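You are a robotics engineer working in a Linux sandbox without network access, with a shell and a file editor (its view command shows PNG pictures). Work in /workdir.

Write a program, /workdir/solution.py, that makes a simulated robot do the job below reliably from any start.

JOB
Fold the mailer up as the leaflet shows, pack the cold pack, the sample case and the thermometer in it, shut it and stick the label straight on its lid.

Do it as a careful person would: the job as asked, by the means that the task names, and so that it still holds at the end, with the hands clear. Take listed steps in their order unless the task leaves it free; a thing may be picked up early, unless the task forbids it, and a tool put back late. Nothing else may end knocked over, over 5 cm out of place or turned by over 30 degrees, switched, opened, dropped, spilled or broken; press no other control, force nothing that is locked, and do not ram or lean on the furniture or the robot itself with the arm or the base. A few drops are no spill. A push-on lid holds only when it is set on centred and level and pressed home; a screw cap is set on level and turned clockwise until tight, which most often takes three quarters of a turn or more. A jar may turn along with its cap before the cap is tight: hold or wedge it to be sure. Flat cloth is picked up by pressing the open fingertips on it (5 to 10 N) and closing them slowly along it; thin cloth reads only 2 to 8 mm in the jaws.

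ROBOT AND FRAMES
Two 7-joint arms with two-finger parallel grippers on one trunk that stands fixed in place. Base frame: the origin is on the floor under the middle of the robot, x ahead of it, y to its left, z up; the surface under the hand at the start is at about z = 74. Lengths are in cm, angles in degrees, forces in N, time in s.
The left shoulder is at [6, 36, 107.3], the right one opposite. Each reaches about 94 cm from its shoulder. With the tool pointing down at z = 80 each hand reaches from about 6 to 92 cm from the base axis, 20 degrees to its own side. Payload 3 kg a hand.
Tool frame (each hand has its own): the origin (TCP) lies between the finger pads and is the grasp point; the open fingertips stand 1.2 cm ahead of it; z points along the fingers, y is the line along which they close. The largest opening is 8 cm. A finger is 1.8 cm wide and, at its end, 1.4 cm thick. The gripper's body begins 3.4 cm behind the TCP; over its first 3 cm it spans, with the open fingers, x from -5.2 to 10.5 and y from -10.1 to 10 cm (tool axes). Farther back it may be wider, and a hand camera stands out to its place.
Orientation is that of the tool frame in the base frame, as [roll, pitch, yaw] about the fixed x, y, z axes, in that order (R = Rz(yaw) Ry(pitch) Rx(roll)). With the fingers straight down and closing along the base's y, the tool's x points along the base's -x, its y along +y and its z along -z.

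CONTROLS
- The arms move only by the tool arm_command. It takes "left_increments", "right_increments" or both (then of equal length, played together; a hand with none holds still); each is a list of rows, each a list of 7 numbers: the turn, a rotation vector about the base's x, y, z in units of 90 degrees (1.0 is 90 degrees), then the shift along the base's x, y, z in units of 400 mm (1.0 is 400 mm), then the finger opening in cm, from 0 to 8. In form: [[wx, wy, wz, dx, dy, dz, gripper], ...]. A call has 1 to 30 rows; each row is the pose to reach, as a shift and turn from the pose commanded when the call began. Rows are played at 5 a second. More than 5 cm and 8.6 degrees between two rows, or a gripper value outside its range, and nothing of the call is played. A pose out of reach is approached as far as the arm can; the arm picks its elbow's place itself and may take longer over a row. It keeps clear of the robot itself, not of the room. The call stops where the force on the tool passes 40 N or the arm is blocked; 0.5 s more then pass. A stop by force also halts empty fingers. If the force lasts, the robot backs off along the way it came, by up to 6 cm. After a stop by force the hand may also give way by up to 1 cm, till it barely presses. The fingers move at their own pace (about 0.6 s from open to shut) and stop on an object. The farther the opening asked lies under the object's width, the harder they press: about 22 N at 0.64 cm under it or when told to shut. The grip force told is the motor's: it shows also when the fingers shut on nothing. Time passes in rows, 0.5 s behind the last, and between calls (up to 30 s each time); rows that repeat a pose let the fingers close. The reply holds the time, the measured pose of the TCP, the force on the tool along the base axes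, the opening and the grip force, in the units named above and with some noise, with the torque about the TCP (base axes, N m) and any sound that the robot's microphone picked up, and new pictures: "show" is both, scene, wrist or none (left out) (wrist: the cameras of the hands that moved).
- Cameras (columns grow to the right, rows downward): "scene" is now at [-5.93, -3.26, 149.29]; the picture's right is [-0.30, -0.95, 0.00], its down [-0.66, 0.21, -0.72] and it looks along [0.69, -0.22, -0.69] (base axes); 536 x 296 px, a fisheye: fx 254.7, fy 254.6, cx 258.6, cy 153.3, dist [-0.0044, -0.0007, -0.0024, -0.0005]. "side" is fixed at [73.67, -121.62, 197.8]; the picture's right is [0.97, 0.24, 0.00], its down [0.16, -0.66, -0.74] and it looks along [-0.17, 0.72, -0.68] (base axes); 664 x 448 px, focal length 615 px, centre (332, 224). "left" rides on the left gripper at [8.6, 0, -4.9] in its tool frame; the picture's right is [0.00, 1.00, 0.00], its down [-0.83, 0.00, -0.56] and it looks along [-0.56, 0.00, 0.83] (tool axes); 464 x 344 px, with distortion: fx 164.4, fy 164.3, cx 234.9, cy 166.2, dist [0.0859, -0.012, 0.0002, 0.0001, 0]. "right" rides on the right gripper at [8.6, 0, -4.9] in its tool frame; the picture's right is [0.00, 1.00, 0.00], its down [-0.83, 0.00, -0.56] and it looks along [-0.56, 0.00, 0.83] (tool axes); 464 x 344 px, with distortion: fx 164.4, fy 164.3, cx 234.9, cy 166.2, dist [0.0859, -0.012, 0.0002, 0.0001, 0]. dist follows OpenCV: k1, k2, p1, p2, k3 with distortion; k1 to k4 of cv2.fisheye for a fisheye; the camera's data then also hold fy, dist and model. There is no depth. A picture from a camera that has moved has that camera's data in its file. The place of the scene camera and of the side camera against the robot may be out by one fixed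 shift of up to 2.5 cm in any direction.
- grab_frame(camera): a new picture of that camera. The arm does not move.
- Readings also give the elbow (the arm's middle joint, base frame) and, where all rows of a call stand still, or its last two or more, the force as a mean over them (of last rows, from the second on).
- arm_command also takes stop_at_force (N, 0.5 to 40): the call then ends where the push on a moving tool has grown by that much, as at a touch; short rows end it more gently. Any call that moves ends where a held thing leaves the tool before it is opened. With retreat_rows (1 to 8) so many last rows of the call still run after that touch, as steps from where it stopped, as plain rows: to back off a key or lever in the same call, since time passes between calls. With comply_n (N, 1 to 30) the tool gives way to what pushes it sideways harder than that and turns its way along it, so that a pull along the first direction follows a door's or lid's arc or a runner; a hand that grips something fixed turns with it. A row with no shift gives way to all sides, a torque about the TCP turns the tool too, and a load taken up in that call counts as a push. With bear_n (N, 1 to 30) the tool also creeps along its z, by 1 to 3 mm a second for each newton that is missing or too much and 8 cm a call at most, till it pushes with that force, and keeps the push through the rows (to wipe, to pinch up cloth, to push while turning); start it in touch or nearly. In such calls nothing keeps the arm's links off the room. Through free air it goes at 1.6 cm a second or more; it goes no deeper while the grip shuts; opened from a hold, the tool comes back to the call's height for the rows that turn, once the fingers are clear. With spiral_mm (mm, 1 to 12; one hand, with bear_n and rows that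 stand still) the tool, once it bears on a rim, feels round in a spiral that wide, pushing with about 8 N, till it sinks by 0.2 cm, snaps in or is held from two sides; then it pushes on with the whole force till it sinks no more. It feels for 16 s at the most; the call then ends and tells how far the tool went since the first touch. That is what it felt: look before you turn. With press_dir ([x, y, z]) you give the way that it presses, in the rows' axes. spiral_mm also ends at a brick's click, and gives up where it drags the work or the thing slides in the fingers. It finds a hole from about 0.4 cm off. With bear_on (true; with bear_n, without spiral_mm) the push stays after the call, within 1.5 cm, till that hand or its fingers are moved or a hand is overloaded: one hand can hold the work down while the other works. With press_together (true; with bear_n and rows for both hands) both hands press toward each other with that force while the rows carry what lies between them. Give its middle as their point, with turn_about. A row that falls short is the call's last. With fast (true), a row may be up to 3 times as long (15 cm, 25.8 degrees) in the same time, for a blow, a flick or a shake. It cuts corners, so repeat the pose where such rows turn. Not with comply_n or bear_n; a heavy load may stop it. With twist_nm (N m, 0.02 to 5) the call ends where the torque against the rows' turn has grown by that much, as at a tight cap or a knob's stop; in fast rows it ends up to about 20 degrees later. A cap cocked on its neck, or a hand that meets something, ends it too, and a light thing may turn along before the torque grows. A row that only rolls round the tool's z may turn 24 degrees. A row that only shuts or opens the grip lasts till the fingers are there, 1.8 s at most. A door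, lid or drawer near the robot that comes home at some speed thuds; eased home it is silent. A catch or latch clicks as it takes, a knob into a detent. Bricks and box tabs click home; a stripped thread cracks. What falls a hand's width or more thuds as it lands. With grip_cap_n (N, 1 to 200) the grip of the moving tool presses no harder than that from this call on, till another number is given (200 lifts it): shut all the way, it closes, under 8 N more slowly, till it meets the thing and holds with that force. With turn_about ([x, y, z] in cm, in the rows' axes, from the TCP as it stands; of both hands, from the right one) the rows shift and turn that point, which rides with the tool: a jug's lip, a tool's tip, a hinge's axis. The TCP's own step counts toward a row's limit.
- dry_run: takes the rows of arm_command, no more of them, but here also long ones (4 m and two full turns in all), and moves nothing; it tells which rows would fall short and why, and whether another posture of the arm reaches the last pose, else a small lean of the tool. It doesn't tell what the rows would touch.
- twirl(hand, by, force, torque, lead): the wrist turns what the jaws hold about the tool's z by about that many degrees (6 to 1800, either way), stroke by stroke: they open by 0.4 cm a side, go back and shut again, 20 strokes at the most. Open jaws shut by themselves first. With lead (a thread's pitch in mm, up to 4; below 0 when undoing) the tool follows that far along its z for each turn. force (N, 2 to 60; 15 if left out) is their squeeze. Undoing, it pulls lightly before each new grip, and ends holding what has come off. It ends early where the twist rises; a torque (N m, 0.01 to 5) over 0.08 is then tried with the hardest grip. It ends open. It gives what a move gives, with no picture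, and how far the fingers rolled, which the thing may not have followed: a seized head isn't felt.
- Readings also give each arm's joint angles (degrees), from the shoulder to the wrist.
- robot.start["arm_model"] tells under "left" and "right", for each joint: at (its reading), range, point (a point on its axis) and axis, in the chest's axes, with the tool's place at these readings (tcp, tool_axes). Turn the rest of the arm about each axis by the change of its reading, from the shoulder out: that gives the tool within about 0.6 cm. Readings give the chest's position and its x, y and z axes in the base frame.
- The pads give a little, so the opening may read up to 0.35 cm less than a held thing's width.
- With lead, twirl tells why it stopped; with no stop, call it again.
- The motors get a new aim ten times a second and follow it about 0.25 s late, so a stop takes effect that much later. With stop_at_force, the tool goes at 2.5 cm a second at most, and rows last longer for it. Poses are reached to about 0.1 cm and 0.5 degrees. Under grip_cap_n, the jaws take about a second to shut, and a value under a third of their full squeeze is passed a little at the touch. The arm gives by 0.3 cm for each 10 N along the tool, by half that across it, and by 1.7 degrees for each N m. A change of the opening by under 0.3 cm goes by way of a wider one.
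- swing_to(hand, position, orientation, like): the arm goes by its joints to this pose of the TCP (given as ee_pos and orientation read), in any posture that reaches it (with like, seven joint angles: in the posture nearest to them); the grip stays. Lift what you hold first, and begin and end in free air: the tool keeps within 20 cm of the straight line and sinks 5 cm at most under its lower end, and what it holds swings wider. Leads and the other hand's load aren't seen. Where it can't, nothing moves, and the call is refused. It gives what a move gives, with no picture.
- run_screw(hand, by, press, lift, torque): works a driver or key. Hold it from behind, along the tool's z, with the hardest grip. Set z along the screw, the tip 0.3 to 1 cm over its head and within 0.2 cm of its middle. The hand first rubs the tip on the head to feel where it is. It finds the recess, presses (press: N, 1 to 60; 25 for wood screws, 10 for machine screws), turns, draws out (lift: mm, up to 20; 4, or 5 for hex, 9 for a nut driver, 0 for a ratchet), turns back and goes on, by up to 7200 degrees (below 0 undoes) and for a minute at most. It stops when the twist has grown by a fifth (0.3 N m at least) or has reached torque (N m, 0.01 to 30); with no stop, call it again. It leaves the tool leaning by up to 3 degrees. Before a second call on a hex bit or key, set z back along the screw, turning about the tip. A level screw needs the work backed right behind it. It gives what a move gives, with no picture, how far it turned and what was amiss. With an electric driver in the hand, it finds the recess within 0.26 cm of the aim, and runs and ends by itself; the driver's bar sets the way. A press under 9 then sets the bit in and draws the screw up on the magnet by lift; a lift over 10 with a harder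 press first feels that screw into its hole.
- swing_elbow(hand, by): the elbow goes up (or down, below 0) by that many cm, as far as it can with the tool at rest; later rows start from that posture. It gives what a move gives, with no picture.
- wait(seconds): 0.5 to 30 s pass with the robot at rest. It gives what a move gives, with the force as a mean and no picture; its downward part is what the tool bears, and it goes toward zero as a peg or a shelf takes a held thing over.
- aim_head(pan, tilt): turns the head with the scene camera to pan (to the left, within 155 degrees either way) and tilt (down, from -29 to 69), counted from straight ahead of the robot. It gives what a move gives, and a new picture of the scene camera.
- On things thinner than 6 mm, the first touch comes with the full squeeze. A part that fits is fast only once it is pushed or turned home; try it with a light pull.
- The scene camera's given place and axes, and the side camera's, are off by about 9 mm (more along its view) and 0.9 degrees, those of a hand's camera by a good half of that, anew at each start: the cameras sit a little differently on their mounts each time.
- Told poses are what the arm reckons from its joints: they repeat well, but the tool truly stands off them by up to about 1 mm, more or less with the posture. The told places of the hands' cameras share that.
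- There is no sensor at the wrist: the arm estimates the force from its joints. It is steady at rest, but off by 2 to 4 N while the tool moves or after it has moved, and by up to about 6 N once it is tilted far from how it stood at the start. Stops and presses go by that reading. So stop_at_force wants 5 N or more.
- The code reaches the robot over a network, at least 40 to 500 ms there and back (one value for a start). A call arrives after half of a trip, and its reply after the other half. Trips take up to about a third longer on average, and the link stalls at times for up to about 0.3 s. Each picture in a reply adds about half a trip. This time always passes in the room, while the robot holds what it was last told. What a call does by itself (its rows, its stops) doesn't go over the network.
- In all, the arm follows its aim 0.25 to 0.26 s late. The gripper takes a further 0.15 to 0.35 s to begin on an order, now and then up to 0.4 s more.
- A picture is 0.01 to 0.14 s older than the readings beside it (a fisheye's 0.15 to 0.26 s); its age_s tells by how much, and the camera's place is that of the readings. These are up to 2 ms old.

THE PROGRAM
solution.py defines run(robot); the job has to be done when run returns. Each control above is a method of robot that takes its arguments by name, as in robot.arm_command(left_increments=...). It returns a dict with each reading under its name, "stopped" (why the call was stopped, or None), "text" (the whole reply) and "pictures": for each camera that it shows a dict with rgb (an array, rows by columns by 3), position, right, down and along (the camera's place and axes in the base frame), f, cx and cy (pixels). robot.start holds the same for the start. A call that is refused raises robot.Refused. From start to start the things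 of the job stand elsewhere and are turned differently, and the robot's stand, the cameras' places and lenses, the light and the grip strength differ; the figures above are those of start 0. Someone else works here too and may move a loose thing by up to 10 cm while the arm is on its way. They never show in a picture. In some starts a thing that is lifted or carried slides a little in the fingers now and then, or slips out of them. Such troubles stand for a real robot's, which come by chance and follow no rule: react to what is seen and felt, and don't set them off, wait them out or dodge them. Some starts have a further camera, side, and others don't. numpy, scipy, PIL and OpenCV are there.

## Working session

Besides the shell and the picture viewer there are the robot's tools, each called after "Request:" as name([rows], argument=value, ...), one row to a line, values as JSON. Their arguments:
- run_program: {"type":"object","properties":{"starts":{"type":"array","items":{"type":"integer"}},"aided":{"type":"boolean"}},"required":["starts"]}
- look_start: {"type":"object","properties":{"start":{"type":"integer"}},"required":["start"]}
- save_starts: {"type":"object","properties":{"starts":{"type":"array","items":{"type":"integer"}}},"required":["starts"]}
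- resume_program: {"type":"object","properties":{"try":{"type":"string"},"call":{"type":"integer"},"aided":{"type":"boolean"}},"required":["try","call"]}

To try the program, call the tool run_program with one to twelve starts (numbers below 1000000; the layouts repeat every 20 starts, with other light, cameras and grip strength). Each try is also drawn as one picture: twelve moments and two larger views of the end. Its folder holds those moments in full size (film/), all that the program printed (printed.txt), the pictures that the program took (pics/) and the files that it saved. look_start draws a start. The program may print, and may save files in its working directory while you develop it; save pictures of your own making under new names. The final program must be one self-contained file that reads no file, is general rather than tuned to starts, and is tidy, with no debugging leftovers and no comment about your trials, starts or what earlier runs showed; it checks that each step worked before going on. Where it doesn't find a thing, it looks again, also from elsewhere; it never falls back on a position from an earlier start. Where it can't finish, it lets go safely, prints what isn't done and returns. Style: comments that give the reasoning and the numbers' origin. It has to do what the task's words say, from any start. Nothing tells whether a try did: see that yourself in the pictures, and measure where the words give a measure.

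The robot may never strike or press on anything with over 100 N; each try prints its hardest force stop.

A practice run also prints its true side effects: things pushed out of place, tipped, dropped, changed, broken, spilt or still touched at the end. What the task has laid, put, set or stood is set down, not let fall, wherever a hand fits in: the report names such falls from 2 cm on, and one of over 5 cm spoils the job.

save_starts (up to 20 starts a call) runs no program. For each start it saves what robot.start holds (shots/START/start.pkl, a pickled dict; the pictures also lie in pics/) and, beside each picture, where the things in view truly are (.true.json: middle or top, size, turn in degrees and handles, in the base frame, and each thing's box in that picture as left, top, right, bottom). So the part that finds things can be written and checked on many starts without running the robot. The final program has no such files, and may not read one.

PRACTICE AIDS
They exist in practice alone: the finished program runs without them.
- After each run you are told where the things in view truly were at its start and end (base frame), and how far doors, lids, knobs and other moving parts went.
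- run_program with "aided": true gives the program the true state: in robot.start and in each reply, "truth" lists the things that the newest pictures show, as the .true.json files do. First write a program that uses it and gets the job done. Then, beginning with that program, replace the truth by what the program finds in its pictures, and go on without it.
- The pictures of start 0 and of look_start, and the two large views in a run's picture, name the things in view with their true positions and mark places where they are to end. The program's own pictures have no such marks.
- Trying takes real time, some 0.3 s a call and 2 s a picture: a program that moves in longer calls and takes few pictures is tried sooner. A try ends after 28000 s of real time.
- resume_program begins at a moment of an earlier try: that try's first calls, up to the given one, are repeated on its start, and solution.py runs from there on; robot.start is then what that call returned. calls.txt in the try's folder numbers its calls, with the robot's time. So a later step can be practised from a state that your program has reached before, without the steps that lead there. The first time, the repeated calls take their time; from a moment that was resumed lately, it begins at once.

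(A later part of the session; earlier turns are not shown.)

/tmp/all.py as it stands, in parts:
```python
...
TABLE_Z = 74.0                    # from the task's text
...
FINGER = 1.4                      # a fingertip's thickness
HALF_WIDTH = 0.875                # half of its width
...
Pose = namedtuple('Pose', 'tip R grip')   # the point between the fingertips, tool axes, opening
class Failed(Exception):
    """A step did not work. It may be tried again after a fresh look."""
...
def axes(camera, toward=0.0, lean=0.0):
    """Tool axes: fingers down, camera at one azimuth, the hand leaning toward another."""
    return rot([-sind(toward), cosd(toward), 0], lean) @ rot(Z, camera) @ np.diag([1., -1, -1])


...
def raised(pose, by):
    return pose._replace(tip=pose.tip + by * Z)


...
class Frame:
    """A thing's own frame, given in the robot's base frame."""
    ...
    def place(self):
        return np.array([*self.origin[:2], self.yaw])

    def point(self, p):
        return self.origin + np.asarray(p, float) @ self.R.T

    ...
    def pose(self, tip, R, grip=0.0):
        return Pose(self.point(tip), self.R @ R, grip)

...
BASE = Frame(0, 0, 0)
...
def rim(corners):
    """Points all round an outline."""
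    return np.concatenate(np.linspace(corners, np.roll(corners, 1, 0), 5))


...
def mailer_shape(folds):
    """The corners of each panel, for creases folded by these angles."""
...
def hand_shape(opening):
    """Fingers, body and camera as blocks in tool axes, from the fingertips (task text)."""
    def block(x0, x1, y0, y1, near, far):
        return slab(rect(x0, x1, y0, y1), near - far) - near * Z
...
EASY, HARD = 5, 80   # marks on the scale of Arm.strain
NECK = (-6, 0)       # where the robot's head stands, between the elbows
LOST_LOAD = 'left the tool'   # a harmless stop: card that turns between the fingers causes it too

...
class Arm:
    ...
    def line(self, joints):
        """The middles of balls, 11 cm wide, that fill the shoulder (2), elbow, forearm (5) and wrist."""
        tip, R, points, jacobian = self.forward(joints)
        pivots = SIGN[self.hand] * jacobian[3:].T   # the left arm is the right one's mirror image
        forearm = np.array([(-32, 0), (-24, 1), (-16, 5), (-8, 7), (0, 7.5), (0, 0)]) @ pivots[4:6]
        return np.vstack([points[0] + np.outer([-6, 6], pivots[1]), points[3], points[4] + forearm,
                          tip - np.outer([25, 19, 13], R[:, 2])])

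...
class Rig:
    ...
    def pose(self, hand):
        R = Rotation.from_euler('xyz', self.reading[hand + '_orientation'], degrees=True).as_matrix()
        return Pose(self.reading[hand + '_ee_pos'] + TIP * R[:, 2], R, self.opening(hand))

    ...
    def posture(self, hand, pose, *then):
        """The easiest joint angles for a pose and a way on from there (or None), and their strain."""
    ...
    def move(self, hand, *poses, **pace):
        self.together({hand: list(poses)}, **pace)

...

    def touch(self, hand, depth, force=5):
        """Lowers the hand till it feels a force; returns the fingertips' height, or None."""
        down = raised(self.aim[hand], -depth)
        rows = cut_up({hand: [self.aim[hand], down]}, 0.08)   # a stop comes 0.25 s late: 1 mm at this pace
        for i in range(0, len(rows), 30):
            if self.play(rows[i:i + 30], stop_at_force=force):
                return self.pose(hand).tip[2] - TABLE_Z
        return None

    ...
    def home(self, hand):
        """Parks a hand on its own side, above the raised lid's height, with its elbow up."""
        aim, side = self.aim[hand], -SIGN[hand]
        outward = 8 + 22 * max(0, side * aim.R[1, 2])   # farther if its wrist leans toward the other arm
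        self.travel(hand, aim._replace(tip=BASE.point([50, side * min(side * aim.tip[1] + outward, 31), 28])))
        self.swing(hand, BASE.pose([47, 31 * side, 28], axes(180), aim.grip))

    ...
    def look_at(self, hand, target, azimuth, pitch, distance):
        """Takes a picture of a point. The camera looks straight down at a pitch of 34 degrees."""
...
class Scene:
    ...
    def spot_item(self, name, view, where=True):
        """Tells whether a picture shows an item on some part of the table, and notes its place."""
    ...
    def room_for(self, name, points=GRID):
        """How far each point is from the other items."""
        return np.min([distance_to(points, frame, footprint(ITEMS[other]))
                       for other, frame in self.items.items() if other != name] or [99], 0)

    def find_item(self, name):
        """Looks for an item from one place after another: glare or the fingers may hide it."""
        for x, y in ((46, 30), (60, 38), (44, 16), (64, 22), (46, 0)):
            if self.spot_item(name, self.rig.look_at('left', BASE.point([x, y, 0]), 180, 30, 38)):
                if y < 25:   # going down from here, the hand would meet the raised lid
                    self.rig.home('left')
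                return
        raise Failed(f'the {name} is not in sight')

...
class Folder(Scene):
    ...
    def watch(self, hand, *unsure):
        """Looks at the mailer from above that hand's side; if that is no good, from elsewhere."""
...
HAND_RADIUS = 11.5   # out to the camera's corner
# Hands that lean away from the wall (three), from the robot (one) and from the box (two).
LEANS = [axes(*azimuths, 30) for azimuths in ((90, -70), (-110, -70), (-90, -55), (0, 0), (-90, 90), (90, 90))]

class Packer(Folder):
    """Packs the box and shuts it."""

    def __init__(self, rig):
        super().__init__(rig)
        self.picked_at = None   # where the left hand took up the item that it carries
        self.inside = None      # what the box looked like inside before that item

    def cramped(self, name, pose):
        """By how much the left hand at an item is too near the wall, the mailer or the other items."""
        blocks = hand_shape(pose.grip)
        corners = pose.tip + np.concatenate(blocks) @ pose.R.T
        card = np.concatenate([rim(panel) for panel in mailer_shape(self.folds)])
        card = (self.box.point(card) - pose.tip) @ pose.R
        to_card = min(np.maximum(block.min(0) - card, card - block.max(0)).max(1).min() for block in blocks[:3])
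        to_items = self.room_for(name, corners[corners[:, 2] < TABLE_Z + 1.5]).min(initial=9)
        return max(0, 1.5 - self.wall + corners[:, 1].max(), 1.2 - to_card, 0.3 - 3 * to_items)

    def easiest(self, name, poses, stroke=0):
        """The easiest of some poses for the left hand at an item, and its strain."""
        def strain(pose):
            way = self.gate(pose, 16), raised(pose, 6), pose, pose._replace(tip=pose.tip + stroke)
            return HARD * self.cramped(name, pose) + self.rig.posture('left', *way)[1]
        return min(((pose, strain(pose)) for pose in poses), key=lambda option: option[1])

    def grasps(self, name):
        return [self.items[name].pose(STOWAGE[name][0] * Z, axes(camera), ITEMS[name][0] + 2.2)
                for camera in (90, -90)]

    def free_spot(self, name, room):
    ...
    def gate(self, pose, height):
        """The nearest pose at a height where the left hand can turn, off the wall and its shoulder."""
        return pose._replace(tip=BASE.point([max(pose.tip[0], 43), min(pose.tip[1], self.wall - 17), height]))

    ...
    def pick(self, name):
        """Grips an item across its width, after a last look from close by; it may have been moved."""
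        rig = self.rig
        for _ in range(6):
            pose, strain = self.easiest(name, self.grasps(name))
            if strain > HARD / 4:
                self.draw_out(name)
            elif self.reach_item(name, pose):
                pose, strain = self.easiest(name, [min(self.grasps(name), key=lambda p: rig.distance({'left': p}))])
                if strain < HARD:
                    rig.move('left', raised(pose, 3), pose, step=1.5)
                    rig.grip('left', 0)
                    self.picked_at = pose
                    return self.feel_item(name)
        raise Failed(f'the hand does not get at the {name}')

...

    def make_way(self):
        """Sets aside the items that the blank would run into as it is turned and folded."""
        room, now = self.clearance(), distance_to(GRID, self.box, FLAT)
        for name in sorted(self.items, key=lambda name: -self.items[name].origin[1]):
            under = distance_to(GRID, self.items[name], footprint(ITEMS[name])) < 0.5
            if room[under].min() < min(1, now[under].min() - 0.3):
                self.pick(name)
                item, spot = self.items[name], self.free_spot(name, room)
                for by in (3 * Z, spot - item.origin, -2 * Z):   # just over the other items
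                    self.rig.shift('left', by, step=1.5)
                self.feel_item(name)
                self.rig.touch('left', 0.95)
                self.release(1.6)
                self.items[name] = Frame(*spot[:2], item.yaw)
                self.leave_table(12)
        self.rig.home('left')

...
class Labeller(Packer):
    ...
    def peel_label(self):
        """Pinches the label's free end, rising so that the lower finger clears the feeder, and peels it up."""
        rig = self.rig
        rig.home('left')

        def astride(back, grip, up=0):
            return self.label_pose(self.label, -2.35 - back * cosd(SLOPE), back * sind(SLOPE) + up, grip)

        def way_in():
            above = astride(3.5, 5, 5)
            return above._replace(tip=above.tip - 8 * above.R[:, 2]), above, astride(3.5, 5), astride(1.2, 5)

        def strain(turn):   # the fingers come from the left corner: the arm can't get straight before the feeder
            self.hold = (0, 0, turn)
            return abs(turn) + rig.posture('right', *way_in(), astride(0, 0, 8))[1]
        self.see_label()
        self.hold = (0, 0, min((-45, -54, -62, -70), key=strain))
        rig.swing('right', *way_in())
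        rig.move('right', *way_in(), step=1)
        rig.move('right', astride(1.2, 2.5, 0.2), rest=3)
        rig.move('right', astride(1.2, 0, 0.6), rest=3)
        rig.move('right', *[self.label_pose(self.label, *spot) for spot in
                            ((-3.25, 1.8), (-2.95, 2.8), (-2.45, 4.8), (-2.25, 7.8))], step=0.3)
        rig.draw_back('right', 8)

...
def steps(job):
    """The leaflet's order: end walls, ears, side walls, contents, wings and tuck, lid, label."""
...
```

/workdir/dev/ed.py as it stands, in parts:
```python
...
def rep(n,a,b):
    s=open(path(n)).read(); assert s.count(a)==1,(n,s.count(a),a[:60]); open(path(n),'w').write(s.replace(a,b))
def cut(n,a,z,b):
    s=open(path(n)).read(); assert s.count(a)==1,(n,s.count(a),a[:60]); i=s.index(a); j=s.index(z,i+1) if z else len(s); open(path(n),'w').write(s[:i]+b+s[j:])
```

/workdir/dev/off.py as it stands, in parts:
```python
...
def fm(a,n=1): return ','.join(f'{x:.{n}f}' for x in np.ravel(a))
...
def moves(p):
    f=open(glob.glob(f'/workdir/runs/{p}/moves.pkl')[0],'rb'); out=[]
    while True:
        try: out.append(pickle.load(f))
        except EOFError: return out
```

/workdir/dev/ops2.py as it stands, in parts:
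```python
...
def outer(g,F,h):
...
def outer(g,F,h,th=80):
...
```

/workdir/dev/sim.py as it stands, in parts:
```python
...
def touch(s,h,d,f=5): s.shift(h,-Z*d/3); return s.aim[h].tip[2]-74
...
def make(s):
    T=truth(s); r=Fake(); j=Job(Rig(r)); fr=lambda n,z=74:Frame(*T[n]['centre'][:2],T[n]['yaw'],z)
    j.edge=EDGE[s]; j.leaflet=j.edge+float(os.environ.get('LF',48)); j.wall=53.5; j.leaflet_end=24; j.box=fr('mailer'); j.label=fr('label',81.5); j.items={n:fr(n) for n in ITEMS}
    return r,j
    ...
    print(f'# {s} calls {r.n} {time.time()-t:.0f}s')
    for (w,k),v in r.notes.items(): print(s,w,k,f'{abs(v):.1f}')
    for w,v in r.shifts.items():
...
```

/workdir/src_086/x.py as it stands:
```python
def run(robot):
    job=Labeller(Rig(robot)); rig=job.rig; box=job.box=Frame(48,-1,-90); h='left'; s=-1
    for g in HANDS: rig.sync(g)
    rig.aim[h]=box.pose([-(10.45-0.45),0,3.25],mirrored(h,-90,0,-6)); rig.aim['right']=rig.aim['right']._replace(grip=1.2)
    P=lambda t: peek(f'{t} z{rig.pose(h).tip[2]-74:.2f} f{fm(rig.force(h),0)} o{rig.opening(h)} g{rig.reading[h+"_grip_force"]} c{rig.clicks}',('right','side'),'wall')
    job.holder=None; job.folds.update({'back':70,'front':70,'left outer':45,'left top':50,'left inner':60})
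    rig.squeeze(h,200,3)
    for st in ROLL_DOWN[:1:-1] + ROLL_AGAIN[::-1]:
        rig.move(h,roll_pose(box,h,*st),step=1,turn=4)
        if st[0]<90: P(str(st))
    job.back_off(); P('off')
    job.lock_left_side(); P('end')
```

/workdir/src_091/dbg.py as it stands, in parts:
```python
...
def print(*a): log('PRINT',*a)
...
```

View /workdir/pics/m.png

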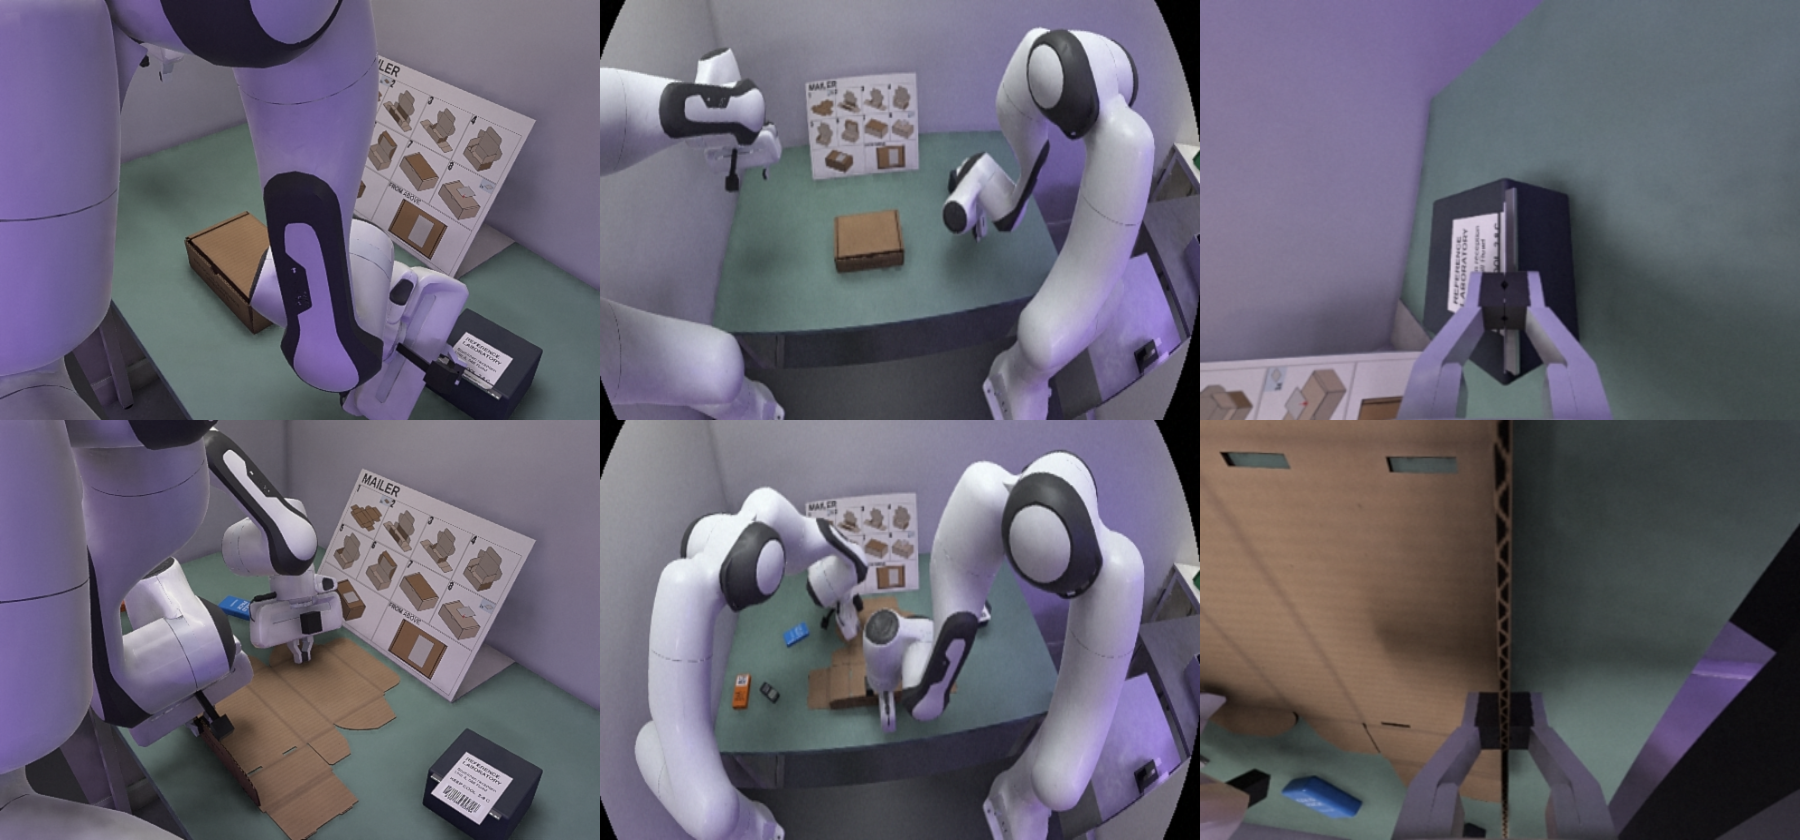

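```bash
cd /workdir/dev; cat > t.py <<'E'
from off import *
for d in sorted(glob.glob('/workdir/runs/0[89]*/moves.pkl')):
    run=d.split('/')[-2]; M=moves(run)
    for i,(n,k,r) in enumerate(M):
        rows=k.get('right_increments')
        if rows and abs(rows[-1][6]-2.5)<.01 and r['right_ee_pos'][1]<-18 and 81<r['right_ee_pos'][2]<85:
            p0=M[i-1][2]; want=np.array(rows[-1][3:6])*40; got=np.array(r['right_ee_pos'])-p0['right_ee_pos']
            print(run,'F0',fm(p0['right_contact_force'],0),'F1',fm(r['right_contact_force'],0),'dev',fm(got-want,2),'F2',fm(M[i+1][2]['right_contact_force'],0),bool(M[i+1][2]['stopped']),fm(r['right_orientation'],0))
E
python3 t.py | tail -50; sed -n 1,215p ../src/p6_fold.py
```

```text
080_start40 F0 -0,-2,-4 F1 -3,-3,-3 dev -0.19,-0.08,-0.07 F2 -3,-2,8 False -113,-36,-124
080_start41 F0 0,0,1 F1 2,1,0 dev -0.03,-0.02,0.01 F2 0,-0,5 False -122,-28,-150
080_start42 F0 -2,-1,5 F1 -6,3,3 dev -0.20,0.29,-0.07 F2 -1,2,11 False -122,-29,-161
080_start43 F0 -2,0,-2 F1 -5,2,-2 dev -0.14,0.16,0.03 F2 -4,2,7 False -122,-28,-162
080_start45 F0 1,0,-2 F1 -5,-1,0 dev -0.21,-0.04,0.04 F2 2,-0,1 False -123,-28,-117
080_start48 F0 -1,0,0 F1 -6,-2,1 dev -0.25,-0.14,0.05 F2 -5,3,6 False -123,-28,-97
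080_start51 F0 -0,1,2 F1 -5,5,2 dev -0.13,0.06,0.02 F2 -1,1,11 False -122,-28,-165
081_start14 F0 -4,4,-1 F1 -9,2,-1 dev -0.24,-0.02,-0.02 F2 -5,4,9 False -113,-37,-128
081_start44 F0 2,-2,1 F1 -5,-3,2 dev -0.28,-0.08,-0.04 F2 -4,-2,8 False -123,-28,-116
081_start46 F0 -0,1,2 F1 0,1,0 dev 0.02,-0.01,0.03 F2 4,0,3 False -122,-28,-146
081_start47 F0 -0,-1,-2 F1 -1,-1,-2 dev 0.03,-0.05,0.07 F2 2,1,4 False -107,-39,-152
081_start49 F0 1,1,-0 F1 -4,1,-0 dev -0.27,0.02,0.00 F2 -2,1,9 False -123,-28,-129
081_start50 F0 2,-2,-2 F1 2,-2,-3 dev 0.04,-0.03,-0.01 F2 5,-3,3 False -122,-28,-140
081_start56 F0 -0,0,-2 F1 -2,-1,-2 dev 0.00,0.00,0.03 F2 3,-3,5 False -122,-28,-166
081_start57 F0 2,2,1 F1 -4,1,2 dev -0.27,-0.04,-0.02 F2 -1,4,8 False -123,-28,-116
081_start58 F0 -5,-2,11 F1 -0,-1,6 dev 0.05,-0.16,-0.13 F2 1,-1,6 False -124,-28,-150
081_start59 F0 -6,-3,1 F1 -4,-1,-1 dev 0.02,-0.03,-0.02 F2 -8,-2,7 False -123,-28,-131
086_start61 F0 2,-0,-2 F1 -4,2,-1 dev -0.29,0.14,0.03 F2 2,-2,5 False -123,-29,-150
086_start62 F0 -1,-1,7 F1 -3,1,4 dev -0.18,0.07,-0.10 F2 0,1,7 False -123,-28,-161
086_start63 F0 1,2,-0 F1 -1,3,0 dev 0.01,0.00,-0.02 F2 4,1,8 False -122,-28,-161
086_start65 F0 1,-2,-2 F1 -5,-1,-2 dev -0.23,-0.02,0.00 F2 -1,-1,3 False -123,-28,-118
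086_start67 F0 0,-1,2 F1 -6,-1,2 dev -0.21,0.01,0.01 F2 1,0,5 False -107,-39,-152
086_start68 F0 -1,-1,-0 F1 -7,-4,-1 dev -0.27,-0.16,0.07 F2 -4,-1,-1 False -123,-28,-97
086_start71 F0 1,2,3 F1 3,2,4 dev 0.01,-0.02,-0.08 F2 -2,2,16 False -122,-28,-165
086_start72 F0 3,-0,1 F1 -5,-0,1 dev -0.27,-0.01,-0.02 F2 -2,0,7 False -123,-28,-117
086_start74 F0 1,2,2 F1 -4,-0,1 dev -0.15,-0.04,0.02 F2 -4,0,12 False -113,-36,-128
086_start75 F0 -1,2,-0 F1 -8,0,-1 dev -0.25,-0.04,0.03 F2 -4,0,6 False -118,-33,-129
090_start73 F0 0,-2,-2 F1 -6,1,-1 dev -0.26,0.03,0.01 F2 1,2,-3 False -123,-28,-133
090_start77 F0 0,1,1 F1 -2,-2,2 dev -0.22,-0.01,-0.00 F2 -2,-0,8 False -123,-28,-116
090_start78 F0 -2,-4,6 F1 -3,-4,4 dev -0.11,0.11,-0.12 F2 2,-1,4 False -124,-29,-149
092_start101 F0 -2,0,1 F1 -7,3,2 dev -0.19,0.09,-0.08 F2 -1,-0,6 False -122,-28,-151
092_start102 F0 -7,0,2 F1 -4,0,-1 dev -0.06,-0.02,-0.12 F2 -4,1,3 False -123,-28,-161
092_start104 F0 1,-0,1 F1 -4,-2,1 dev -0.23,-0.05,-0.01 F2 0,-1,1 True -123,-28,-116
092_start108 F0 -4,0,-2 F1 -3,-0,-2 dev 0.03,0.01,-0.01 F2 -1,2,-2 False -122,-28,-97
092_start109 F0 -0,-1,-1 F1 -1,-1,-1 dev -0.02,0.01,0.00 F2 -2,-0,-1 False -122,-28,-129
092_start110 F0 1,3,1 F1 1,2,1 dev -0.03,0.03,0.03 F2 1,2,1 False -123,-28,-140


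# ------------------------------------------------------------------------------------- folding
# Measured on the card: a crease bent to some angle springs back to 0.58 * (angle - 14), so each
# panel is bent well past where it has to stay. The mailer weighs 2 N and a crease takes about
# 5 N, so one hand always holds the mailer while the other one folds.

FRONT_PEAK = 122   # bent farther, the pinching hand's body would meet the floor


class Folder(Scene):
    """Turns the flat blank into an open box."""

    def __init__(self, rig):
        super().__init__(rig)
        self.holder = None   # the hand that pinches the mailer
        self.held_at = None  # u of that pinch on the front wall

    def watch(self, hand, *unsure):
        """Looks at the mailer from above that hand's side; if that is no good, from elsewhere."""
        s, held = SIGN[hand], self.box
        for azimuth, pitch, distance in ((115, -15, 36), (100, -5, 42), (140, -5, 42)):
            view = self.rig.look_at(hand, self.box.point([0, 2, 4]) - 3 * s * Y, -s * azimuth, pitch, distance)
            if self.see_box(view, *unsure):
                break
        else:
            raise Failed('the mailer is not clearly in sight')
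        if self.holder:   # a pinch places it more exactly than a picture does
            if apart(held, self.box) > 1.2:
                raise Failed('the mailer has slipped in the fingers')
            self.box = held

    def check(self, hand, **least):
        """Makes sure that creases have kept at least these angles."""
        least = {name.replace('_', ' '): angle for name, angle in least.items()}
        self.watch(hand, *least)
        for name, angle in least.items():
            if self.folds[name] < angle:
                raise Failed(f'the {name} panel stands at {self.folds[name]:.0f} degrees only')

    def approach(self, hand, hover):
        """Brings a hand to hover(box); the other camera checks that the mailer is still there."""
        self.watch(OTHER[hand])
        for _ in range(3):
            box = self.box
            self.rig.travel(hand, hover(box))
            self.watch(OTHER[hand])
            if apart(box, self.box) < 1.5:
                return self.box
        raise Failed('the mailer does not lie still')

    def pinch(self, hand, pose, thickness):
        """Shuts the jaws on a wall; the other hand lets go only once the opening proves the hold."""
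        self.rig.grip(hand, 0)
        self.rig.move(hand, pose, step=0.3)
        if abs(self.rig.opening(hand) - thickness) > 0.15:
            raise Failed(f'the fingers hold {self.rig.opening(hand)} cm, not the wall')
        self.let_go()
        self.holder = hand

    def take_front(self, hand, u):
        """Pinches the front wall, taking over from the other hand if that one holds it."""
        if self.holder == hand:
            if self.held_at == u:
                return
            self.let_go()
        rig = self.rig

        def at(*args):
            return front_pose(self.box, u, *args)
        rig.swing(hand, at(82 if self.folds['back'] > 30 else 95, 0, 16))
        if not self.holder:
            self.approach(hand, lambda box: front_pose(box, u, 80, 8, 10))
        if abs(u) < 5:   # in the wall's middle, this hand is near the one that has watched it
            rig.home(OTHER[hand])
        rest = self.folds['front']
        angle = rest if self.holder else np.clip(rest + 5, 68, 90)
        slant = 2.7 * sind(angle - rest)   # 2.7 cm of the wall lie aslant in the jaws
        astride = Pose(at(rest).tip - slant / 2 * self.box.R[:, 1], at(angle).R, 4 + slant)
        rig.move(hand, astride._replace(tip=astride.tip - 5 * astride.R[:, 2]), astride)
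        rig.grip(hand, max(slant, 1))
        if rest < 58 and self.folds['back'] < 30:
            # A wall that leans so far is caught too high up. It is creased till it rests at about
            # the jaws' own slope, and then they slide down it.
            rig.move(hand, at(angle, 0, 4.2), step=0.3, rest=2)
            rig.move(hand, *[at(a, 0, 4.2) for a in (85, 105, FRONT_PEAK, 105, 85, angle)], turn=4)
            rig.grip(hand, 0.9)
            rig.move(hand, at(angle, 0.9, 3.4), step=0.2)
        self.pinch(hand, at(angle), CARD)
        self.held_at, self.folds['front'] = u, angle

    def let_go(self):
        if self.holder:
            hand, self.holder = self.holder, None
            springs_back = not self.locked and self.folds['back'] < 80   # nothing holds the front wall up
            self.rig.grip(hand, 7 if springs_back else 4)   # a finger that it leant on would lift the mailer
            self.rig.draw_back(hand, 6)
            self.rig.rise(hand, 16)
            if springs_back:
                self.folds['front'] = 62

    def tilt_front(self, angle):
        self.rig.move(self.holder, front_pose(self.box, self.held_at, angle, 0, 3.5), turn=4)
        self.folds['front'] = angle

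    def carry(self, places):
        """Slides the pinched mailer along some places, with the pinched end just off the table."""
        if not places:
            return
        grasp = self.rig.aim[self.holder]
        tip, R = self.box.local(grasp.tip), self.box.R.T @ grasp.R
        frames = [self.box] + [Frame(*place) for place in places]
        self.rig.home(OTHER[self.holder])
        self.box = frames[-1]
        self.rig.move(self.holder, *[frame.pose(tip + 0.45 * Z, R) for frame in frames], step=0.8, turn=2.5)
        self.rig.move(self.holder, self.box.pose(tip, R), step=0.1)

    def hold_for(self, hand, step, from_middle=7):
        """Has a hand hold the mailer by its front wall where there is room for a step."""
        self.take_front(hand, SIGN[hand] * from_middle)
        places = self.way(self.box.place(), step)
        if places:   # an upright hand has the wider range
            self.tilt_front(max(82, self.folds['front']))
            self.carry(places)
        self.watch(OTHER[hand])

    def drag_blank(self):
        """Draws the flat blank along under a fingertip till there is room before its front wall."""
        for _ in range(6):
            if self.crowding(self.box.place(), ROOM['front wall']) < 1:
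                return
            R = axes(180, -90, 15)
            box = self.approach('right', lambda box: Pose(box.point([0, 5, 5]), R, 0))
            stroke = 2 * (self.roomy(box.place(), ROOM['front wall'], 12) - box.place())   # half is slip
            stroke *= min(1, 8 / (np.linalg.norm(stroke) + 0.01))
            self.rig.press('right', Pose(box.point([0, 5, 1.1]) - stroke / 4, R, 0), 3)
            self.rig.shift('right', stroke, step=0.3)
            self.rig.rise('right', 12)
            self.box = Frame(*box.place() + stroke / 2)
            self.watch('left')
        raise Failed('there is no room before the front wall')

    def lift_front_wall(self):
        """The back of a finger, just clear of the table, pushes on the wall's edge and rubs it up."""
        rig = self.rig
        if self.folds['front'] > 28:
            return self.check('left', front=28)
        self.drag_blank()
        lifter = 'left' if self.box.R[1, 1] < -0.7 else 'right'
        side = 'right' if self.box.R[1, 0] * SIGN[lifter] < 0 else 'left'   # its camera points outward
        s, R = SIGN[side], rot(X, -3) @ mirrored(side, 0)   # the finger's pushing edge is its lowest
        rig.swing(lifter, self.box.pose([8 * s, -13, 16], R))
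        box = self.approach(lifter, lambda box: box.pose([2.4 * s, -14, 6], R))

        def finger(v, z):   # as it rises, it leans away from the other hand
            return box.pose([2.4 * s, v - FINGER, z], rot(Y, s * np.interp(z, [1, 5], [0, 6])) @ R)

        def stroke(first, last, z, push):
            """Rubs the wall up from one angle to another; tells whether the finger met it at all."""
            rig.trim(lifter, finger(-13.2, z))
            free = rig.force(lifter)
            for v in np.arange(-12.5, -10.6, 0.15):
                rig.move(lifter, finger(v, z), step=0.1)
                felt = (free - rig.force(lifter)) @ box.R[:, 1]
                if felt > push:
                    break
            if felt > 3.5:
                # The mailer creeps 1.5 mm under the first push, and the finger has to keep up.
                arc = [finger(v + 6.15 * (cosd(first) - cosd(a)) + 0.15 * ramp(a, 0, 12) * (first == 0),
                              z + 6.1 * (sind(a) - sind(first))) for a in np.linspace(first, last, 12)]
                rig.move(lifter, *arc[1:], step=0.3)
                rig.move(lifter, *arc[-2:1:-2])
            rig.move(lifter, finger(-13.4, z + 0.5))
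            return felt > 3.5
        # The edge is 3 mm high, so the table's height is felt: beside the wall, or else on the floor.
        on_table = finger(-13.2, 0).tip[0] > self.edge + 1
        if not on_table:
            rig.move(lifter, finger(-3.2, 6))
        rig.move(lifter, finger(-13.2, 0.6) if on_table else finger(-3.2, 0.9))
        ground = rig.touch(lifter, 1.2)
        if ground is None:
            raise Failed('the fingers did not meet the table')
        if not on_table:
            rig.move(lifter, finger(-3.2, 4), finger(-13.2, 4))
        rig.move(lifter, finger(-13.2, ground + 0.3))
        leaning = rot(X, -13) @ mirrored(side, 180, 180, 28)
        rig.swing(OTHER[lifter], box.pose([-12 * s, 3, 16], leaning))
        rig.press(OTHER[lifter], box.pose([-2.6 * s, 1.5, low_corner(leaning) + 0.7], leaning), 20)
        # At first the finger has only the edge's 3 mm to hold on to. A short stroke leaves the
        # wall at 12 degrees, so that the finger reaches under the edge for the long one.
        for _ in range(6):
            stroke(0, 40, ground + 0.02 - CARD * (not on_table), 8.5)
            if stroke(12, 88, 0.65, 6):
                break
        rig.rise(lifter, 10)
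        rig.rise(OTHER[lifter], 14)
        self.folds['front'] = 40
        rig.home(OTHER[lifter])
        self.check(OTHER[lifter], front=28)
        rig.home(lifter)

    def fold_back_wall(self):
        """With the lid held down, the floor is swung up and over by its front wall, and back."""
        rig = self.rig
        askew = facing(self.box.yaw) - WORK_PLACE[2]
        if abs(askew) > 40:   # the hand that the wall faces turns it, as far as its wrist allows
            hand = 'left' if askew < 0 else 'right'
            self.take_front(hand, -2 * SIGN[hand])
            self.tilt_front(85)
            self.carry([p for p in self.way(self.box.place(), 'back wall') if abs(p[2] - WORK_PLACE[2]) > 31])
            self.let_go()
            rig.home(hand)
        self.hold_for('right', 'back wall', 0.5)
        box, leaning = self.box, rot(X, -10) @ axes(180, 180, 25)
```

```bash
cd /workdir; sed -n 214,396p src/p6_fold.py; cat src/x.py; cat dev/ed.py; cat dev/mk.py
```

```text
        box, leaning = self.box, rot(X, -10) @ axes(180, 180, 25)

        def stand(*angles):
            return [front_pose(box.hinged(HALF_DEPTH, -a, CARD / 2), self.held_at,
                               np.interp(a, [0, 30, 100, 137], [82, 60, -18, -22])) for a in np.linspace(*angles)]
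        rig.press('left', box.pose([-6.5, 18.5, low_corner(leaning) + 0.7], leaning), 11)
        rig.move('right', *stand(0, 102, 21))   # past upright, the floor's foot no longer slides away
        rig.move('left', box.pose([-7.5, 19.5, 4], leaning), box.pose([-28, 21, 15], axes(180, 180, 10)))
        rig.move('right', *stand(102, 138, 8))
        rig.move('right', *stand(138, 0, 26))
        rig.move('left', box.pose([-26, 0, 20], axes(180, 180, 10)))
        self.folds.update(back=60, front=82)
        self.check('left', back=48)
        self.carry(self.way(self.box.place(), 'left flap'))
        for angle in (100, FRONT_PEAK, 100, 75):   # the front wall was bent back on the way: crease it again
            self.tilt_front(angle)

    def fold_ears(self, hand, peaks, upright=False):
        """Bends both ears of one side in; 130 degrees leave them at 68, and 170 at 88."""
        self.tilt_front(90 if upright else 75)
        caught = False
        for wall, peak_angle in zip(('front', 'back'), peaks):
            name, slope = f'{hand} {wall} ear', 88 if upright else min(self.folds[wall], 75)

            def at(*args):
                return ear_pose(self.box, hand, wall, slope, *args)
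            if upright:
                way_in = [at(55, 0.5, 6, 9), at(55, 0.5, 4, 4), at(55, 0.5)]
            elif wall == 'back':   # from the side, under the leaning lid
                way_in = [at(0, 1, 7, 11), at(0, 1.3, 5, 5), at(0, 1.3, 2.5, 0.6), at(0, 1.3, 0, 0.4)]
            else:
                way_in = [at(0, 1, 0, 11), at(0, 1)]
            end = 75 if upright else 60
            push = [at(angle) for angle in np.linspace(55 * upright, peak_angle, 18)]
            way_out = [*map(at, np.linspace(peak_angle - 10, end, 7)), at(end, 0, 3, 2), at(end, 0, 7, 8)]
            self.rig.move(hand, *way_in)
            free = self.rig.force(hand)
            self.rig.move(hand, *push, step=1)
            caught |= np.linalg.norm((self.rig.force(hand) - free)[:2]) > 7   # an ear takes 2 N
            self.rig.move(hand, *way_out)
            self.folds[name] = 0.58 * (peak_angle - 14)
        self.rig.travel(hand, self.box.pose([24 * SIGN[hand], -2, 18], mirrored(hand, -40), 8))
        if caught:
            raise Failed('the hand has caught on the card')
        self.check(hand, **{f'{hand}_{wall}_ear': self.folds[name] - 12 for wall in ('front', 'back')})

    def scoop_flap(self, hand, front):
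        """The holder tips the mailer back, a finger gets under the side flap and creases it up."""
        rig, box, holder = self.rig, self.box, self.holder

        def tipped(*angles):
            return [front_pose(box.hinged(HALF_DEPTH, -a), self.held_at, front, 0, 3.6 if a else 3.5)
                    for a in angles]

        def at(*args, **kwargs):
            return scoop_pose(box, hand, *args, **kwargs)
        self.tilt_front(front)
        rig.move(hand, at(0, 0, 2.6, 14))
        rig.move(holder, *tipped(7, 14, 21))
        rig.move(hand, at(0, 0, 2.6, 6, -3.8), at(0, 0, 1, 3.3, -3.8), at(0, 0, -0.1, 3.3, -3.8), step=1.5)
        rig.together({holder: tipped(14, 7, 0), hand: [at(13, 17, v=-4.2), at(13, 20), at(13, 24)]}, step=0.7)
        rig.move(hand, *[at(*slopes, overlap=2.2) for slopes in
                         ((25, 45), (40, 65), (55, 85), (72, 108), (86, 125))], step=1)
        rig.move(hand, at(60, 90), at(45, 60), at(35, 40), at(35, 40, 3), at(35, 40, 3, 7))
        self.folds.update({f'{hand} outer': 35, f'{hand} top': 5})
        self.check(hand, **{f'{hand}_outer': 24})

    def roll_flap(self, hand, state):
        """Rolls the inner wall over the ears and works it down till its tabs click home."""
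        rig, both_tabs = self.rig, self.rig.clicks + 2

        def roll(stages, **pace):
            rig.move(hand, *[roll_pose(self.box, hand, *stage) for stage in stages], **pace)
        stages = ROLL[state]
        roll(stages[:2])
        roll(stages[2:], step=0.6, turn=3)
        if not self.holder:   # pushed past upright, the end walls would get under the side's top
            rig.shift(OTHER[hand], 0.45 * Z, step=0.15)
        try:
            roll([stage for stage in ROLL_DOWN if stage[1] > stages[-1][1]], step=0.6, turn=3)
            self.seat_tabs(hand, both_tabs)
        finally:
            rig.squeeze(hand, FULL_GRIP, 3)
            if rig.clicks < both_tabs:   # a loose flap wedges itself in the jaws: lead it back out
                self.folds.update({f'{hand} outer': 70, f'{hand} top': 55, f'{hand} inner': 85})
                roll(ROLL_DOWN[:1:-1] + ROLL['sprung'][::-1], step=1, turn=4)
        if rig.clicks < both_tabs:
            raise Failed(f'the tabs of the {hand} wall have not clicked')
        self.locked.update({f'{hand} outer': 90, f'{hand} top': 81, f'{hand} inner': 99, 'back': 86,
                            'front': 86, f'{hand} front ear': 90, f'{hand} back ear': 90})
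        self.folds.update(self.locked)
        rig.touch(hand, 3, 28)   # the tabs click as they enter their slots: the hand's body seats them fully
        rig.rise(hand, 12)
        self.watch(hand)

    def flap_state(self, hand):
        """A side flap is just raised or, after a roll that failed, has sprung back or is stuck on the ears."""
        if self.folds[hand + ' top'] > 30:
            self.watch(hand, hand + ' outer', hand + ' inner', 'back', 'front')
        if self.folds[hand + ' top'] + self.folds[hand + ' inner'] < 58:
            return 'raised'
        return 'sprung' if self.folds[hand + ' outer'] < 72 else 'stuck'

    def seat_tabs(self, hand, clicks):
        """Pinches both walls of a side together and presses on their top, till so many clicks."""
        rig, box, s = self.rig, self.box, SIGN[hand]

        def rock(most, z):   # leaning outward, the jaws lift the tabs over the floor
            for lean in (most / 2, most, most / 2, 0):
                if rig.clicks < clicks:
                    rig.move(hand, box.pose([(10.45 - rig.opening(hand) / 2) * s, 0, z + 0.1],
                                            mirrored(hand, -90, 0, lean)), turn=1, rest=1)

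        def lower(height, grip=0, step=0.1):
            if rig.clicks < clicks:
                with suppress(Failed):   # a knock is no reason to let the wall spring open
                    rig.move(hand, box.pose([9.97 * s, 0, height], axes(-90), grip), step=step)
        z = box.local(rig.pose(hand).tip)[2]
        rig.move(hand, box.pose([9.3 * s, 0, z], axes(-90), 2.3), rest=3)
        if not self.holder:   # the ears are caught now
            rig.draw_back(OTHER[hand], 12)
        rig.move(hand, box.pose([9.5 * s, 0, z], axes(-90)), rest=3)
        rock(8, z)
        for lean, squeeze in ((8, 6), (12, 4), (12, 9), (15, 6), (15, 4)):
            if rig.clicks >= clicks:
                return
            rig.squeeze(hand, FULL_GRIP, 1.3)
            lower(2.35, 1.3, 0.2)   # the hand's body meets the wall's top at 2.2
            for _ in range(2):
                if rig.grip(hand, 0) > 0.935:   # with the tabs over their slots, it reads 0.9
                    rock(lean, 2.35)
            lower(1.9)
            rig.squeeze(hand, squeeze)   # squeezed much harder, the inner wall can't slide down the ears
            for height in (1.6, 1.35, 1.1, 0.85):
                if rig.force(hand)[2] < 27:
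                    lower(height)
            lower(2.35, 0, 0.3)

    def fold_left_ears(self):
        self.hold_for('right', 'left flap')
        self.fold_ears('left', (170, 170))

    def raise_left_flap(self):
        self.hold_for('right', 'left flap')
        self.scoop_flap('left', 80)

    def stand_walls_up(self):
        """The left flap only goes over the ears with both walls upright: the right hand keeps them so."""
        self.hold_for('left', 'right ears')
        self.fold_ears('right', (139, 130))   # part of the way in, where it can push on both corners
        self.hold_for('left', 'left roll')
        self.tilt_front(90)
        rig, box, slope = self.rig, self.box, self.folds['back']
        rig.move('right', *[both_ears_pose(box, 'right', slope, up) for up in (9, 0.8)], rest=2)
        rig.move('right', *[both_ears_pose(box, 'right', a, -0.1) for a in (slope, 70, 78, 84, 89)], step=0.25)
        rig.move('right', both_ears_pose(box, 'right', 90, -0.5), step=0.1)
        self.folds['back'] = 90
        self.let_go()
        self.check('left', back=80, front=78, left_outer=28)

    def fold_right_ears(self):
        self.hold_for('left', 'right flap')
        self.fold_ears('right', (171, 171), upright=True)

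    def raise_right_flap(self):
        self.hold_for('left', 'right flap')
        self.scoop_flap('right', 90)

    def lock_side(self, hand):
        """The left side is locked first. It then keeps the end walls upright for the right one."""
        if hand + ' inner' in self.locked:
            return
        state = self.flap_state(hand)
        if hand == 'right':
            self.hold_for('left', 'right flap')
            self.tilt_front(88)
        elif state != 'stuck':
            self.stand_walls_up()
        self.roll_flap(hand, state)

    def set_box_straight(self):
        self.hold_for('left', 'box')
        self.let_go()
# experiment: drop each item on the way (once), at different moments
_feel=Packer.feel_item; DROPS={}
def feel(s,name):
    w=_feel(s,name); rig=s.rig
    if s.locked and DROPS.get(name,0)<1+2*(name=='thermometer') and abs(w-ITEMS[name][0])<.5 and rig.aim['left'].tip[2]>80:
        DROPS[name]=DROPS.get(name,0)+1; rng=np.random.default_rng(COUNT[1]); log('== drop',name)
        if name=='thermometer':
            cam=60; p=BASE.pose([max(49,s.edge+14),30,12],axes(cam+180)); rig.travel('left',p); rig.move('left',raised(p,-11.4)); s.release(2); rig.rise('left',8)
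            q=Pose(p.tip,axes(cam+90),8); rig.travel('left',q); rig.move('left',raised(q,-11.5),step=1.5); rig.grip('left',0); rig.rise('left',12)
            R=axes(cam+90,cam-90,76); rig.travel('left',Pose(p.tip,R,0)); rig.move('left',Pose(p.tip-8.6*Z,R,0),step=1); rig.grip('left',7.6); rig.rise('left',16); rig.grip('left',0)
        else:
            rig.travel('left',s.box.pose([-rng.uniform(13.5,19),rng.uniform(-5,-1),11],axes(-90+rng.uniform(-10,10)))); rig.grip('left',8); rig.grip('left',0)
        return _feel(s,name)
    log('  width',w); return w
Packer.feel_item=feel
_ea=Packer.easiest
def ea(s,n,poses,*a):
    r=_ea(s,n,poses,*a); log('  easiest',[p is r[0] for p in poses].index(True),'of',len(poses),round(r[1]),'cramped',fm([s.cramped(n,p) for p in poses])); return r
Packer.easiest=ea
"""ed.rep(file, old, new) / ed.cut(file, start, end, new) with checks"""
import glob
def path(n): return glob.glob(f'/workdir/src/{n}*.py')[0]
def rep(n,a,b):
    s=open(path(n)).read(); assert s.count(a)==1,(n,s.count(a),a[:60]); open(path(n),'w').write(s.replace(a,b))
def cut(n,a,z,b):
    s=open(path(n)).read(); assert s.count(a)==1,(n,s.count(a),a[:60]); i=s.index(a); j=s.index(z,i+1) if z else len(s); open(path(n),'w').write(s[:i]+b+s[j:])
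#!/usr/bin/env python3
"""mk.py [last_step] [state file]: dev build"""
import os,sys,glob,base64,re
last=int(sys.argv[1]) if len(sys.argv)>1 else 99; res=None; first=0
if len(sys.argv)>2:
    f=sorted(glob.glob(sys.argv[2]))[0]; res=base64.b64encode(open(f,'rb').read()).decode(); first,call=map(int,re.search(r'state(\d+)_(\d+)',f).groups()); print('resume',f,'call',call)
src=''.join(open(f).read() for f in sorted(glob.glob('/workdir/src/p[0-9]*.py'))+['/workdir/src/am.py','/workdir/src/dbg.py']+['/workdir/src/x.py']*bool(os.environ.get('X')))
open('/workdir/solution.py','w').write(src+f'TRIES={os.environ.get("T",1)}; FIRST={first}; LAST_STEP={last}; RESUME={res!r}\n')
compile(src,'s','exec')
```

```bash
cd /workdir/dev; cat > e.py <<'E'
from ed import *
cut('p7','# Hands that lean away','\n\n\nclass Packer',
'''# Hands that lean away from the wall (two), from the robot (two) and from the box (two). Their
# bodies still pass over the items, and their wrists stay far enough from the left shoulder.
LEANS = [axes(toward + 180, toward, lean)
         for toward, lean in ((-72, 55), (-63, 55), (-40, 45), (0, 40), (80, 30), (100, 30))]''')
rep('p7',"corners[corners[:, 2] < TABLE_Z + 1.5]).min(initial=9)","rim(corners[corners[:, 2] < TABLE_Z + 1.5])).min(initial=9)")
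rep('p7',"0.3 - 3 * to_items)","1.5 - 3 * to_items)")
rep('p7',"""                    rig.move('left', raised(pose, 3), pose, step=1.5)
""","""                    rig.move('left', raised(pose, 3), step=1.5)
                    if rig.touch('left', 3, 10, step=0.3) is not None:
                        raise Failed(f'a finger has met something on its way round the {name}')
""")
rep('p3',"def touch(self, hand, depth, force=5):","def touch(self, hand, depth, force=5, step=0.08):")
rep('p3',"down]}, 0.08)   # a stop comes 0.25 s late: 1 mm at this pace","down]}, step)   # a stop comes 0.25 s late: a good step farther")
rep('p4',"""            if self.spot_item(name, self.rig.look_at('left', BASE.point([x, y, 0]), 180, 30, 38)):
""","""            view = self.rig.look_at('left', BASE.point([x, y, 0]), 180, 30, 38)
            if self.spot_item(name, view):
                for other in sorted(set(self.items) - {name}):   # one may have come into the fingers' way
                    self.spot_item(other, view)
""")
rep('p7',"astride(1.2, 2.5, 0.2)","astride(1.5, 2.5)")
E
python3 e.py; cat > t.py <<'E'
from sim import *
r,j=make(7); rig=j.rig
j.box=Frame(48,-3,-90); j.locked={'x':1}
j.folds.update({n:90 for n in j.folds if n not in('lid','tuck','left wing','right wing')})
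j.items={}
rig.home('left'); j.watch('right')
name='thermometer'
fam=[(-90,90,30),(90,90,30)]+[(t+180,t,l) for t,l in((-72,55),(-63,55),(-40,45),(0,40),(60,40),(80,30),(100,30),(120,30))]
print('      ',*fam)
for x in (24,30,36,42,48,54,60,68)[int(sys.argv[1])::2]:
  for y in (10,13,17):
    contact=np.array([x,y,76.]); stroke=np.array([np.clip(x,41,66)-x,20-y,0]); row=[]
    for a in fam:
        R=axes(*a); pose=Pose(contact+R@(np.sign(R[2].round(2))*[HALF_WIDTH,FINGER,0]),R,0)
        cr=j.cramped(name,pose)
        if cr>1: row.append('w'); continue
        q,s=rig.posture('left',j.gate(pose,16),raised(pose,6),pose,pose._replace(tip=pose.tip+stroke))
        row.append(f'{s+HARD*cr:.0f}')
    print(x,y,*[f'{a:>14}' for a in row])
E
python3 t.py 0 > /tmp/a.txt & python3 t.py 1 > /tmp/b.txt; wait; cat /tmp/a.txt /tmp/b.txt | sort -n | uniq | sed 's/      / /g'
```

```text
  (-90, 90, 30) (90, 90, 30) (108, -72, 55) (117, -63, 55) (140, -40, 45) (180, 0, 40) (240, 60, 40) (260, 80, 30) (280, 100, 30) (300, 120, 30)
24 10   20   21    1    0    0    1   10   17   25   64
24 13   23   23    1    0    0    1   18   25   24  inf
24 17  110  110    1    0    0    1   68  inf  116   83
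30 10   16   16    w    w    w    1    8   13   20   30
30 13   16   16    w    w    0    1    7   13   19   28
30 17   15   16    w    w    0    1    6   12   18   26
36 10   13   13    w    w    w    w    w   10   16   24
36 13   12   12    w    w    w    w    6   10   15   23
36 17   12   12    w    w    w    w    5    9   15   22
42 10   10   10    w    w    w    w    w    9   13   20
42 13   10   10    w    w    w    w   22    7   12   19
42 17    9    9    w    w    w    w    4    7   12   18
48 10    w    w    w    w    w    w    w    w   68   94
48 13    7   86    w    w    w    w   72   13   10   15
48 17    7    7    w    w    w    w    3    5    9   61
54 10    w    w    w    w    w    w    w    w    w    w
54 13    w   84    w    w    w    w    w    w    w    w
54 17    w    5    w    w    w   76   33    w    w    w
60 10    w    w    w    w   50   41    8   70    w    w
60 13    3   82    w    w    9   41    2    2    4    w
60 17    3    3    w    w   75    0    2    2    4    8
68 10    2    2  inf  inf  inf  inf    1    2    3   58
68 13    2    2  inf  inf  inf  inf    1    2    3    4
68 17    2    2    1  inf  inf    0    1    2    3    8
```

```bash
cd /workdir/dev; cat > e.py <<'E'
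from ed import *
cut('p7','# Hands that lean away','\n\n\nclass Packer',
'''# Hands that lean away from the wall, from the robot and from the box. The last three keep the
# wrist off the left shoulder in the table's near corner; at 55 degrees the body just clears an item.
LEANS = [axes(*angles) for angles in ((90, -70, 30), (-90, -55, 30), (0, 0, 30), (-90, 90, 30), (90, 90, 30),
                                      (140, -40, 45), (117, -63, 55), (108, -72, 55))]''')
cut('p7','    def cramped(','    def grasps(','''    def cramped(self, name, pose):
        """By how much the left hand at an item is too near the wall, the leaflet, the mailer or an item."""
        blocks, wrist = hand_shape(pose.grip), pose.tip - np.outer(WRIST, pose.R[:, 2])
        corners = pose.tip + np.concatenate(blocks) @ pose.R.T
        card = self.box.point(np.concatenate([rim(panel) for panel in mailer_shape(self.folds)]))
        local = (card - pose.tip) @ pose.R
        to_card = min(cdist(card, wrist[:2]).min() - 6,
                      *(np.maximum(block.min(0) - local, local - block.max(0)).max(1).min() for block in blocks[:3]))
        to_items = self.room_for(name, rim(corners[corners[:, 2] < TABLE_Z + 1.5])).min(initial=9)
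        return max(0, 1.5 - self.wall + corners[:, 1].max(), wrist[0, 0] - max(self.leaflet - 3, pose.tip[0]),
                   1.2 - to_card, 1.5 - 3 * to_items)

    def easiest(self, name, poses, stroke=0):
        """The easiest of some poses for the left hand at an item, and its strain; a lean adds to that."""
        def strain(pose):
            way = self.gate(pose, 16), raised(pose, 6), pose, pose._replace(tip=pose.tip + stroke)
            return (HARD * max(self.cramped(name, at) for at in way[2:]) + 15 * (1 + pose.R[2, 2])
                    + self.rig.posture('left', *way)[1])
        return min(((pose, strain(pose)) for pose in poses), key=lambda option: option[1])

''')
rep('p3',"np.outer([25, 19, 13], R[:, 2])","np.outer(WRIST, R[:, 2])")
rep('p3',"LOST_LOAD = ","WRIST = (25, 19, 13)   # how far behind the fingertips the middles of the wrist's three parts lie\nLOST_LOAD = ")
E
python3 e.py; cat > t.py <<'E'
from sim import *
_ea=Packer.easiest
def ea(s,n,poses,*a):
    r=_ea(s,n,poses,*a)
    if a: print('  draw',n,fm(s.items[n].place(),0),'by',fm(a[0],0),'lean',[p is r[0] for p in poses].index(True),round(r[1]),'locked'*bool(s.locked))
    return r
Packer.easiest=ea
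for s in range(20)[int(sys.argv[1])::2]:
    r,j=make(s); print(s)
    for i,(name,step,*a) in enumerate(steps(j)[:14]):
        if i==11: r.notes={k:v for k,v in r.notes.items() if 'make_way' in k[0]}
        try: step(*a)
        except (Failed,r.Refused) as e: print(s,'FAIL',name,e); break
    for (w,k),v in r.notes.items(): print(s,w,k,f'{abs(v):.1f}')
E
python3 t.py 0 > /tmp/a.txt & python3 t.py 1 > /tmp/b.txt; wait; cat /tmp/a.txt /tmp/b.txt
```

```text
0
1Traceback (most recent call last):
  File "/workdir/dev/t.py", line 12, in <module>
    try: step(*a)
         ~~~~^^^^
  File "/tmp/all.py", line 1720, in make_way
    self.pick(name)
    ~~~~~~~~~^^^^^^
  File "/tmp/all.py", line 1674, in pick
    if rig.touch('left', 3, 10, step=0.3) is not None:
       ~~~~~~~~~^^^^^^^^^^^^^^^^^^^^^^^^^
TypeError: touch() got an unexpected keyword argument 'step'
Traceback (most recent call last):
  File "/workdir/dev/t.py", line 12, in <module>
    try: step(*a)
         ~~~~^^^^
  File "/tmp/all.py", line 1720, in make_way
    self.pick(name)
    ~~~~~~~~~^^^^^^
  File "/tmp/all.py", line 1674, in pick
    if rig.touch('left', 3, 10, step=0.3) is not None:
       ~~~~~~~~~^^^^^^^^^^^^^^^^^^^^^^^^^
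TypeError: touch() got an unexpected keyword argument 'step'
```

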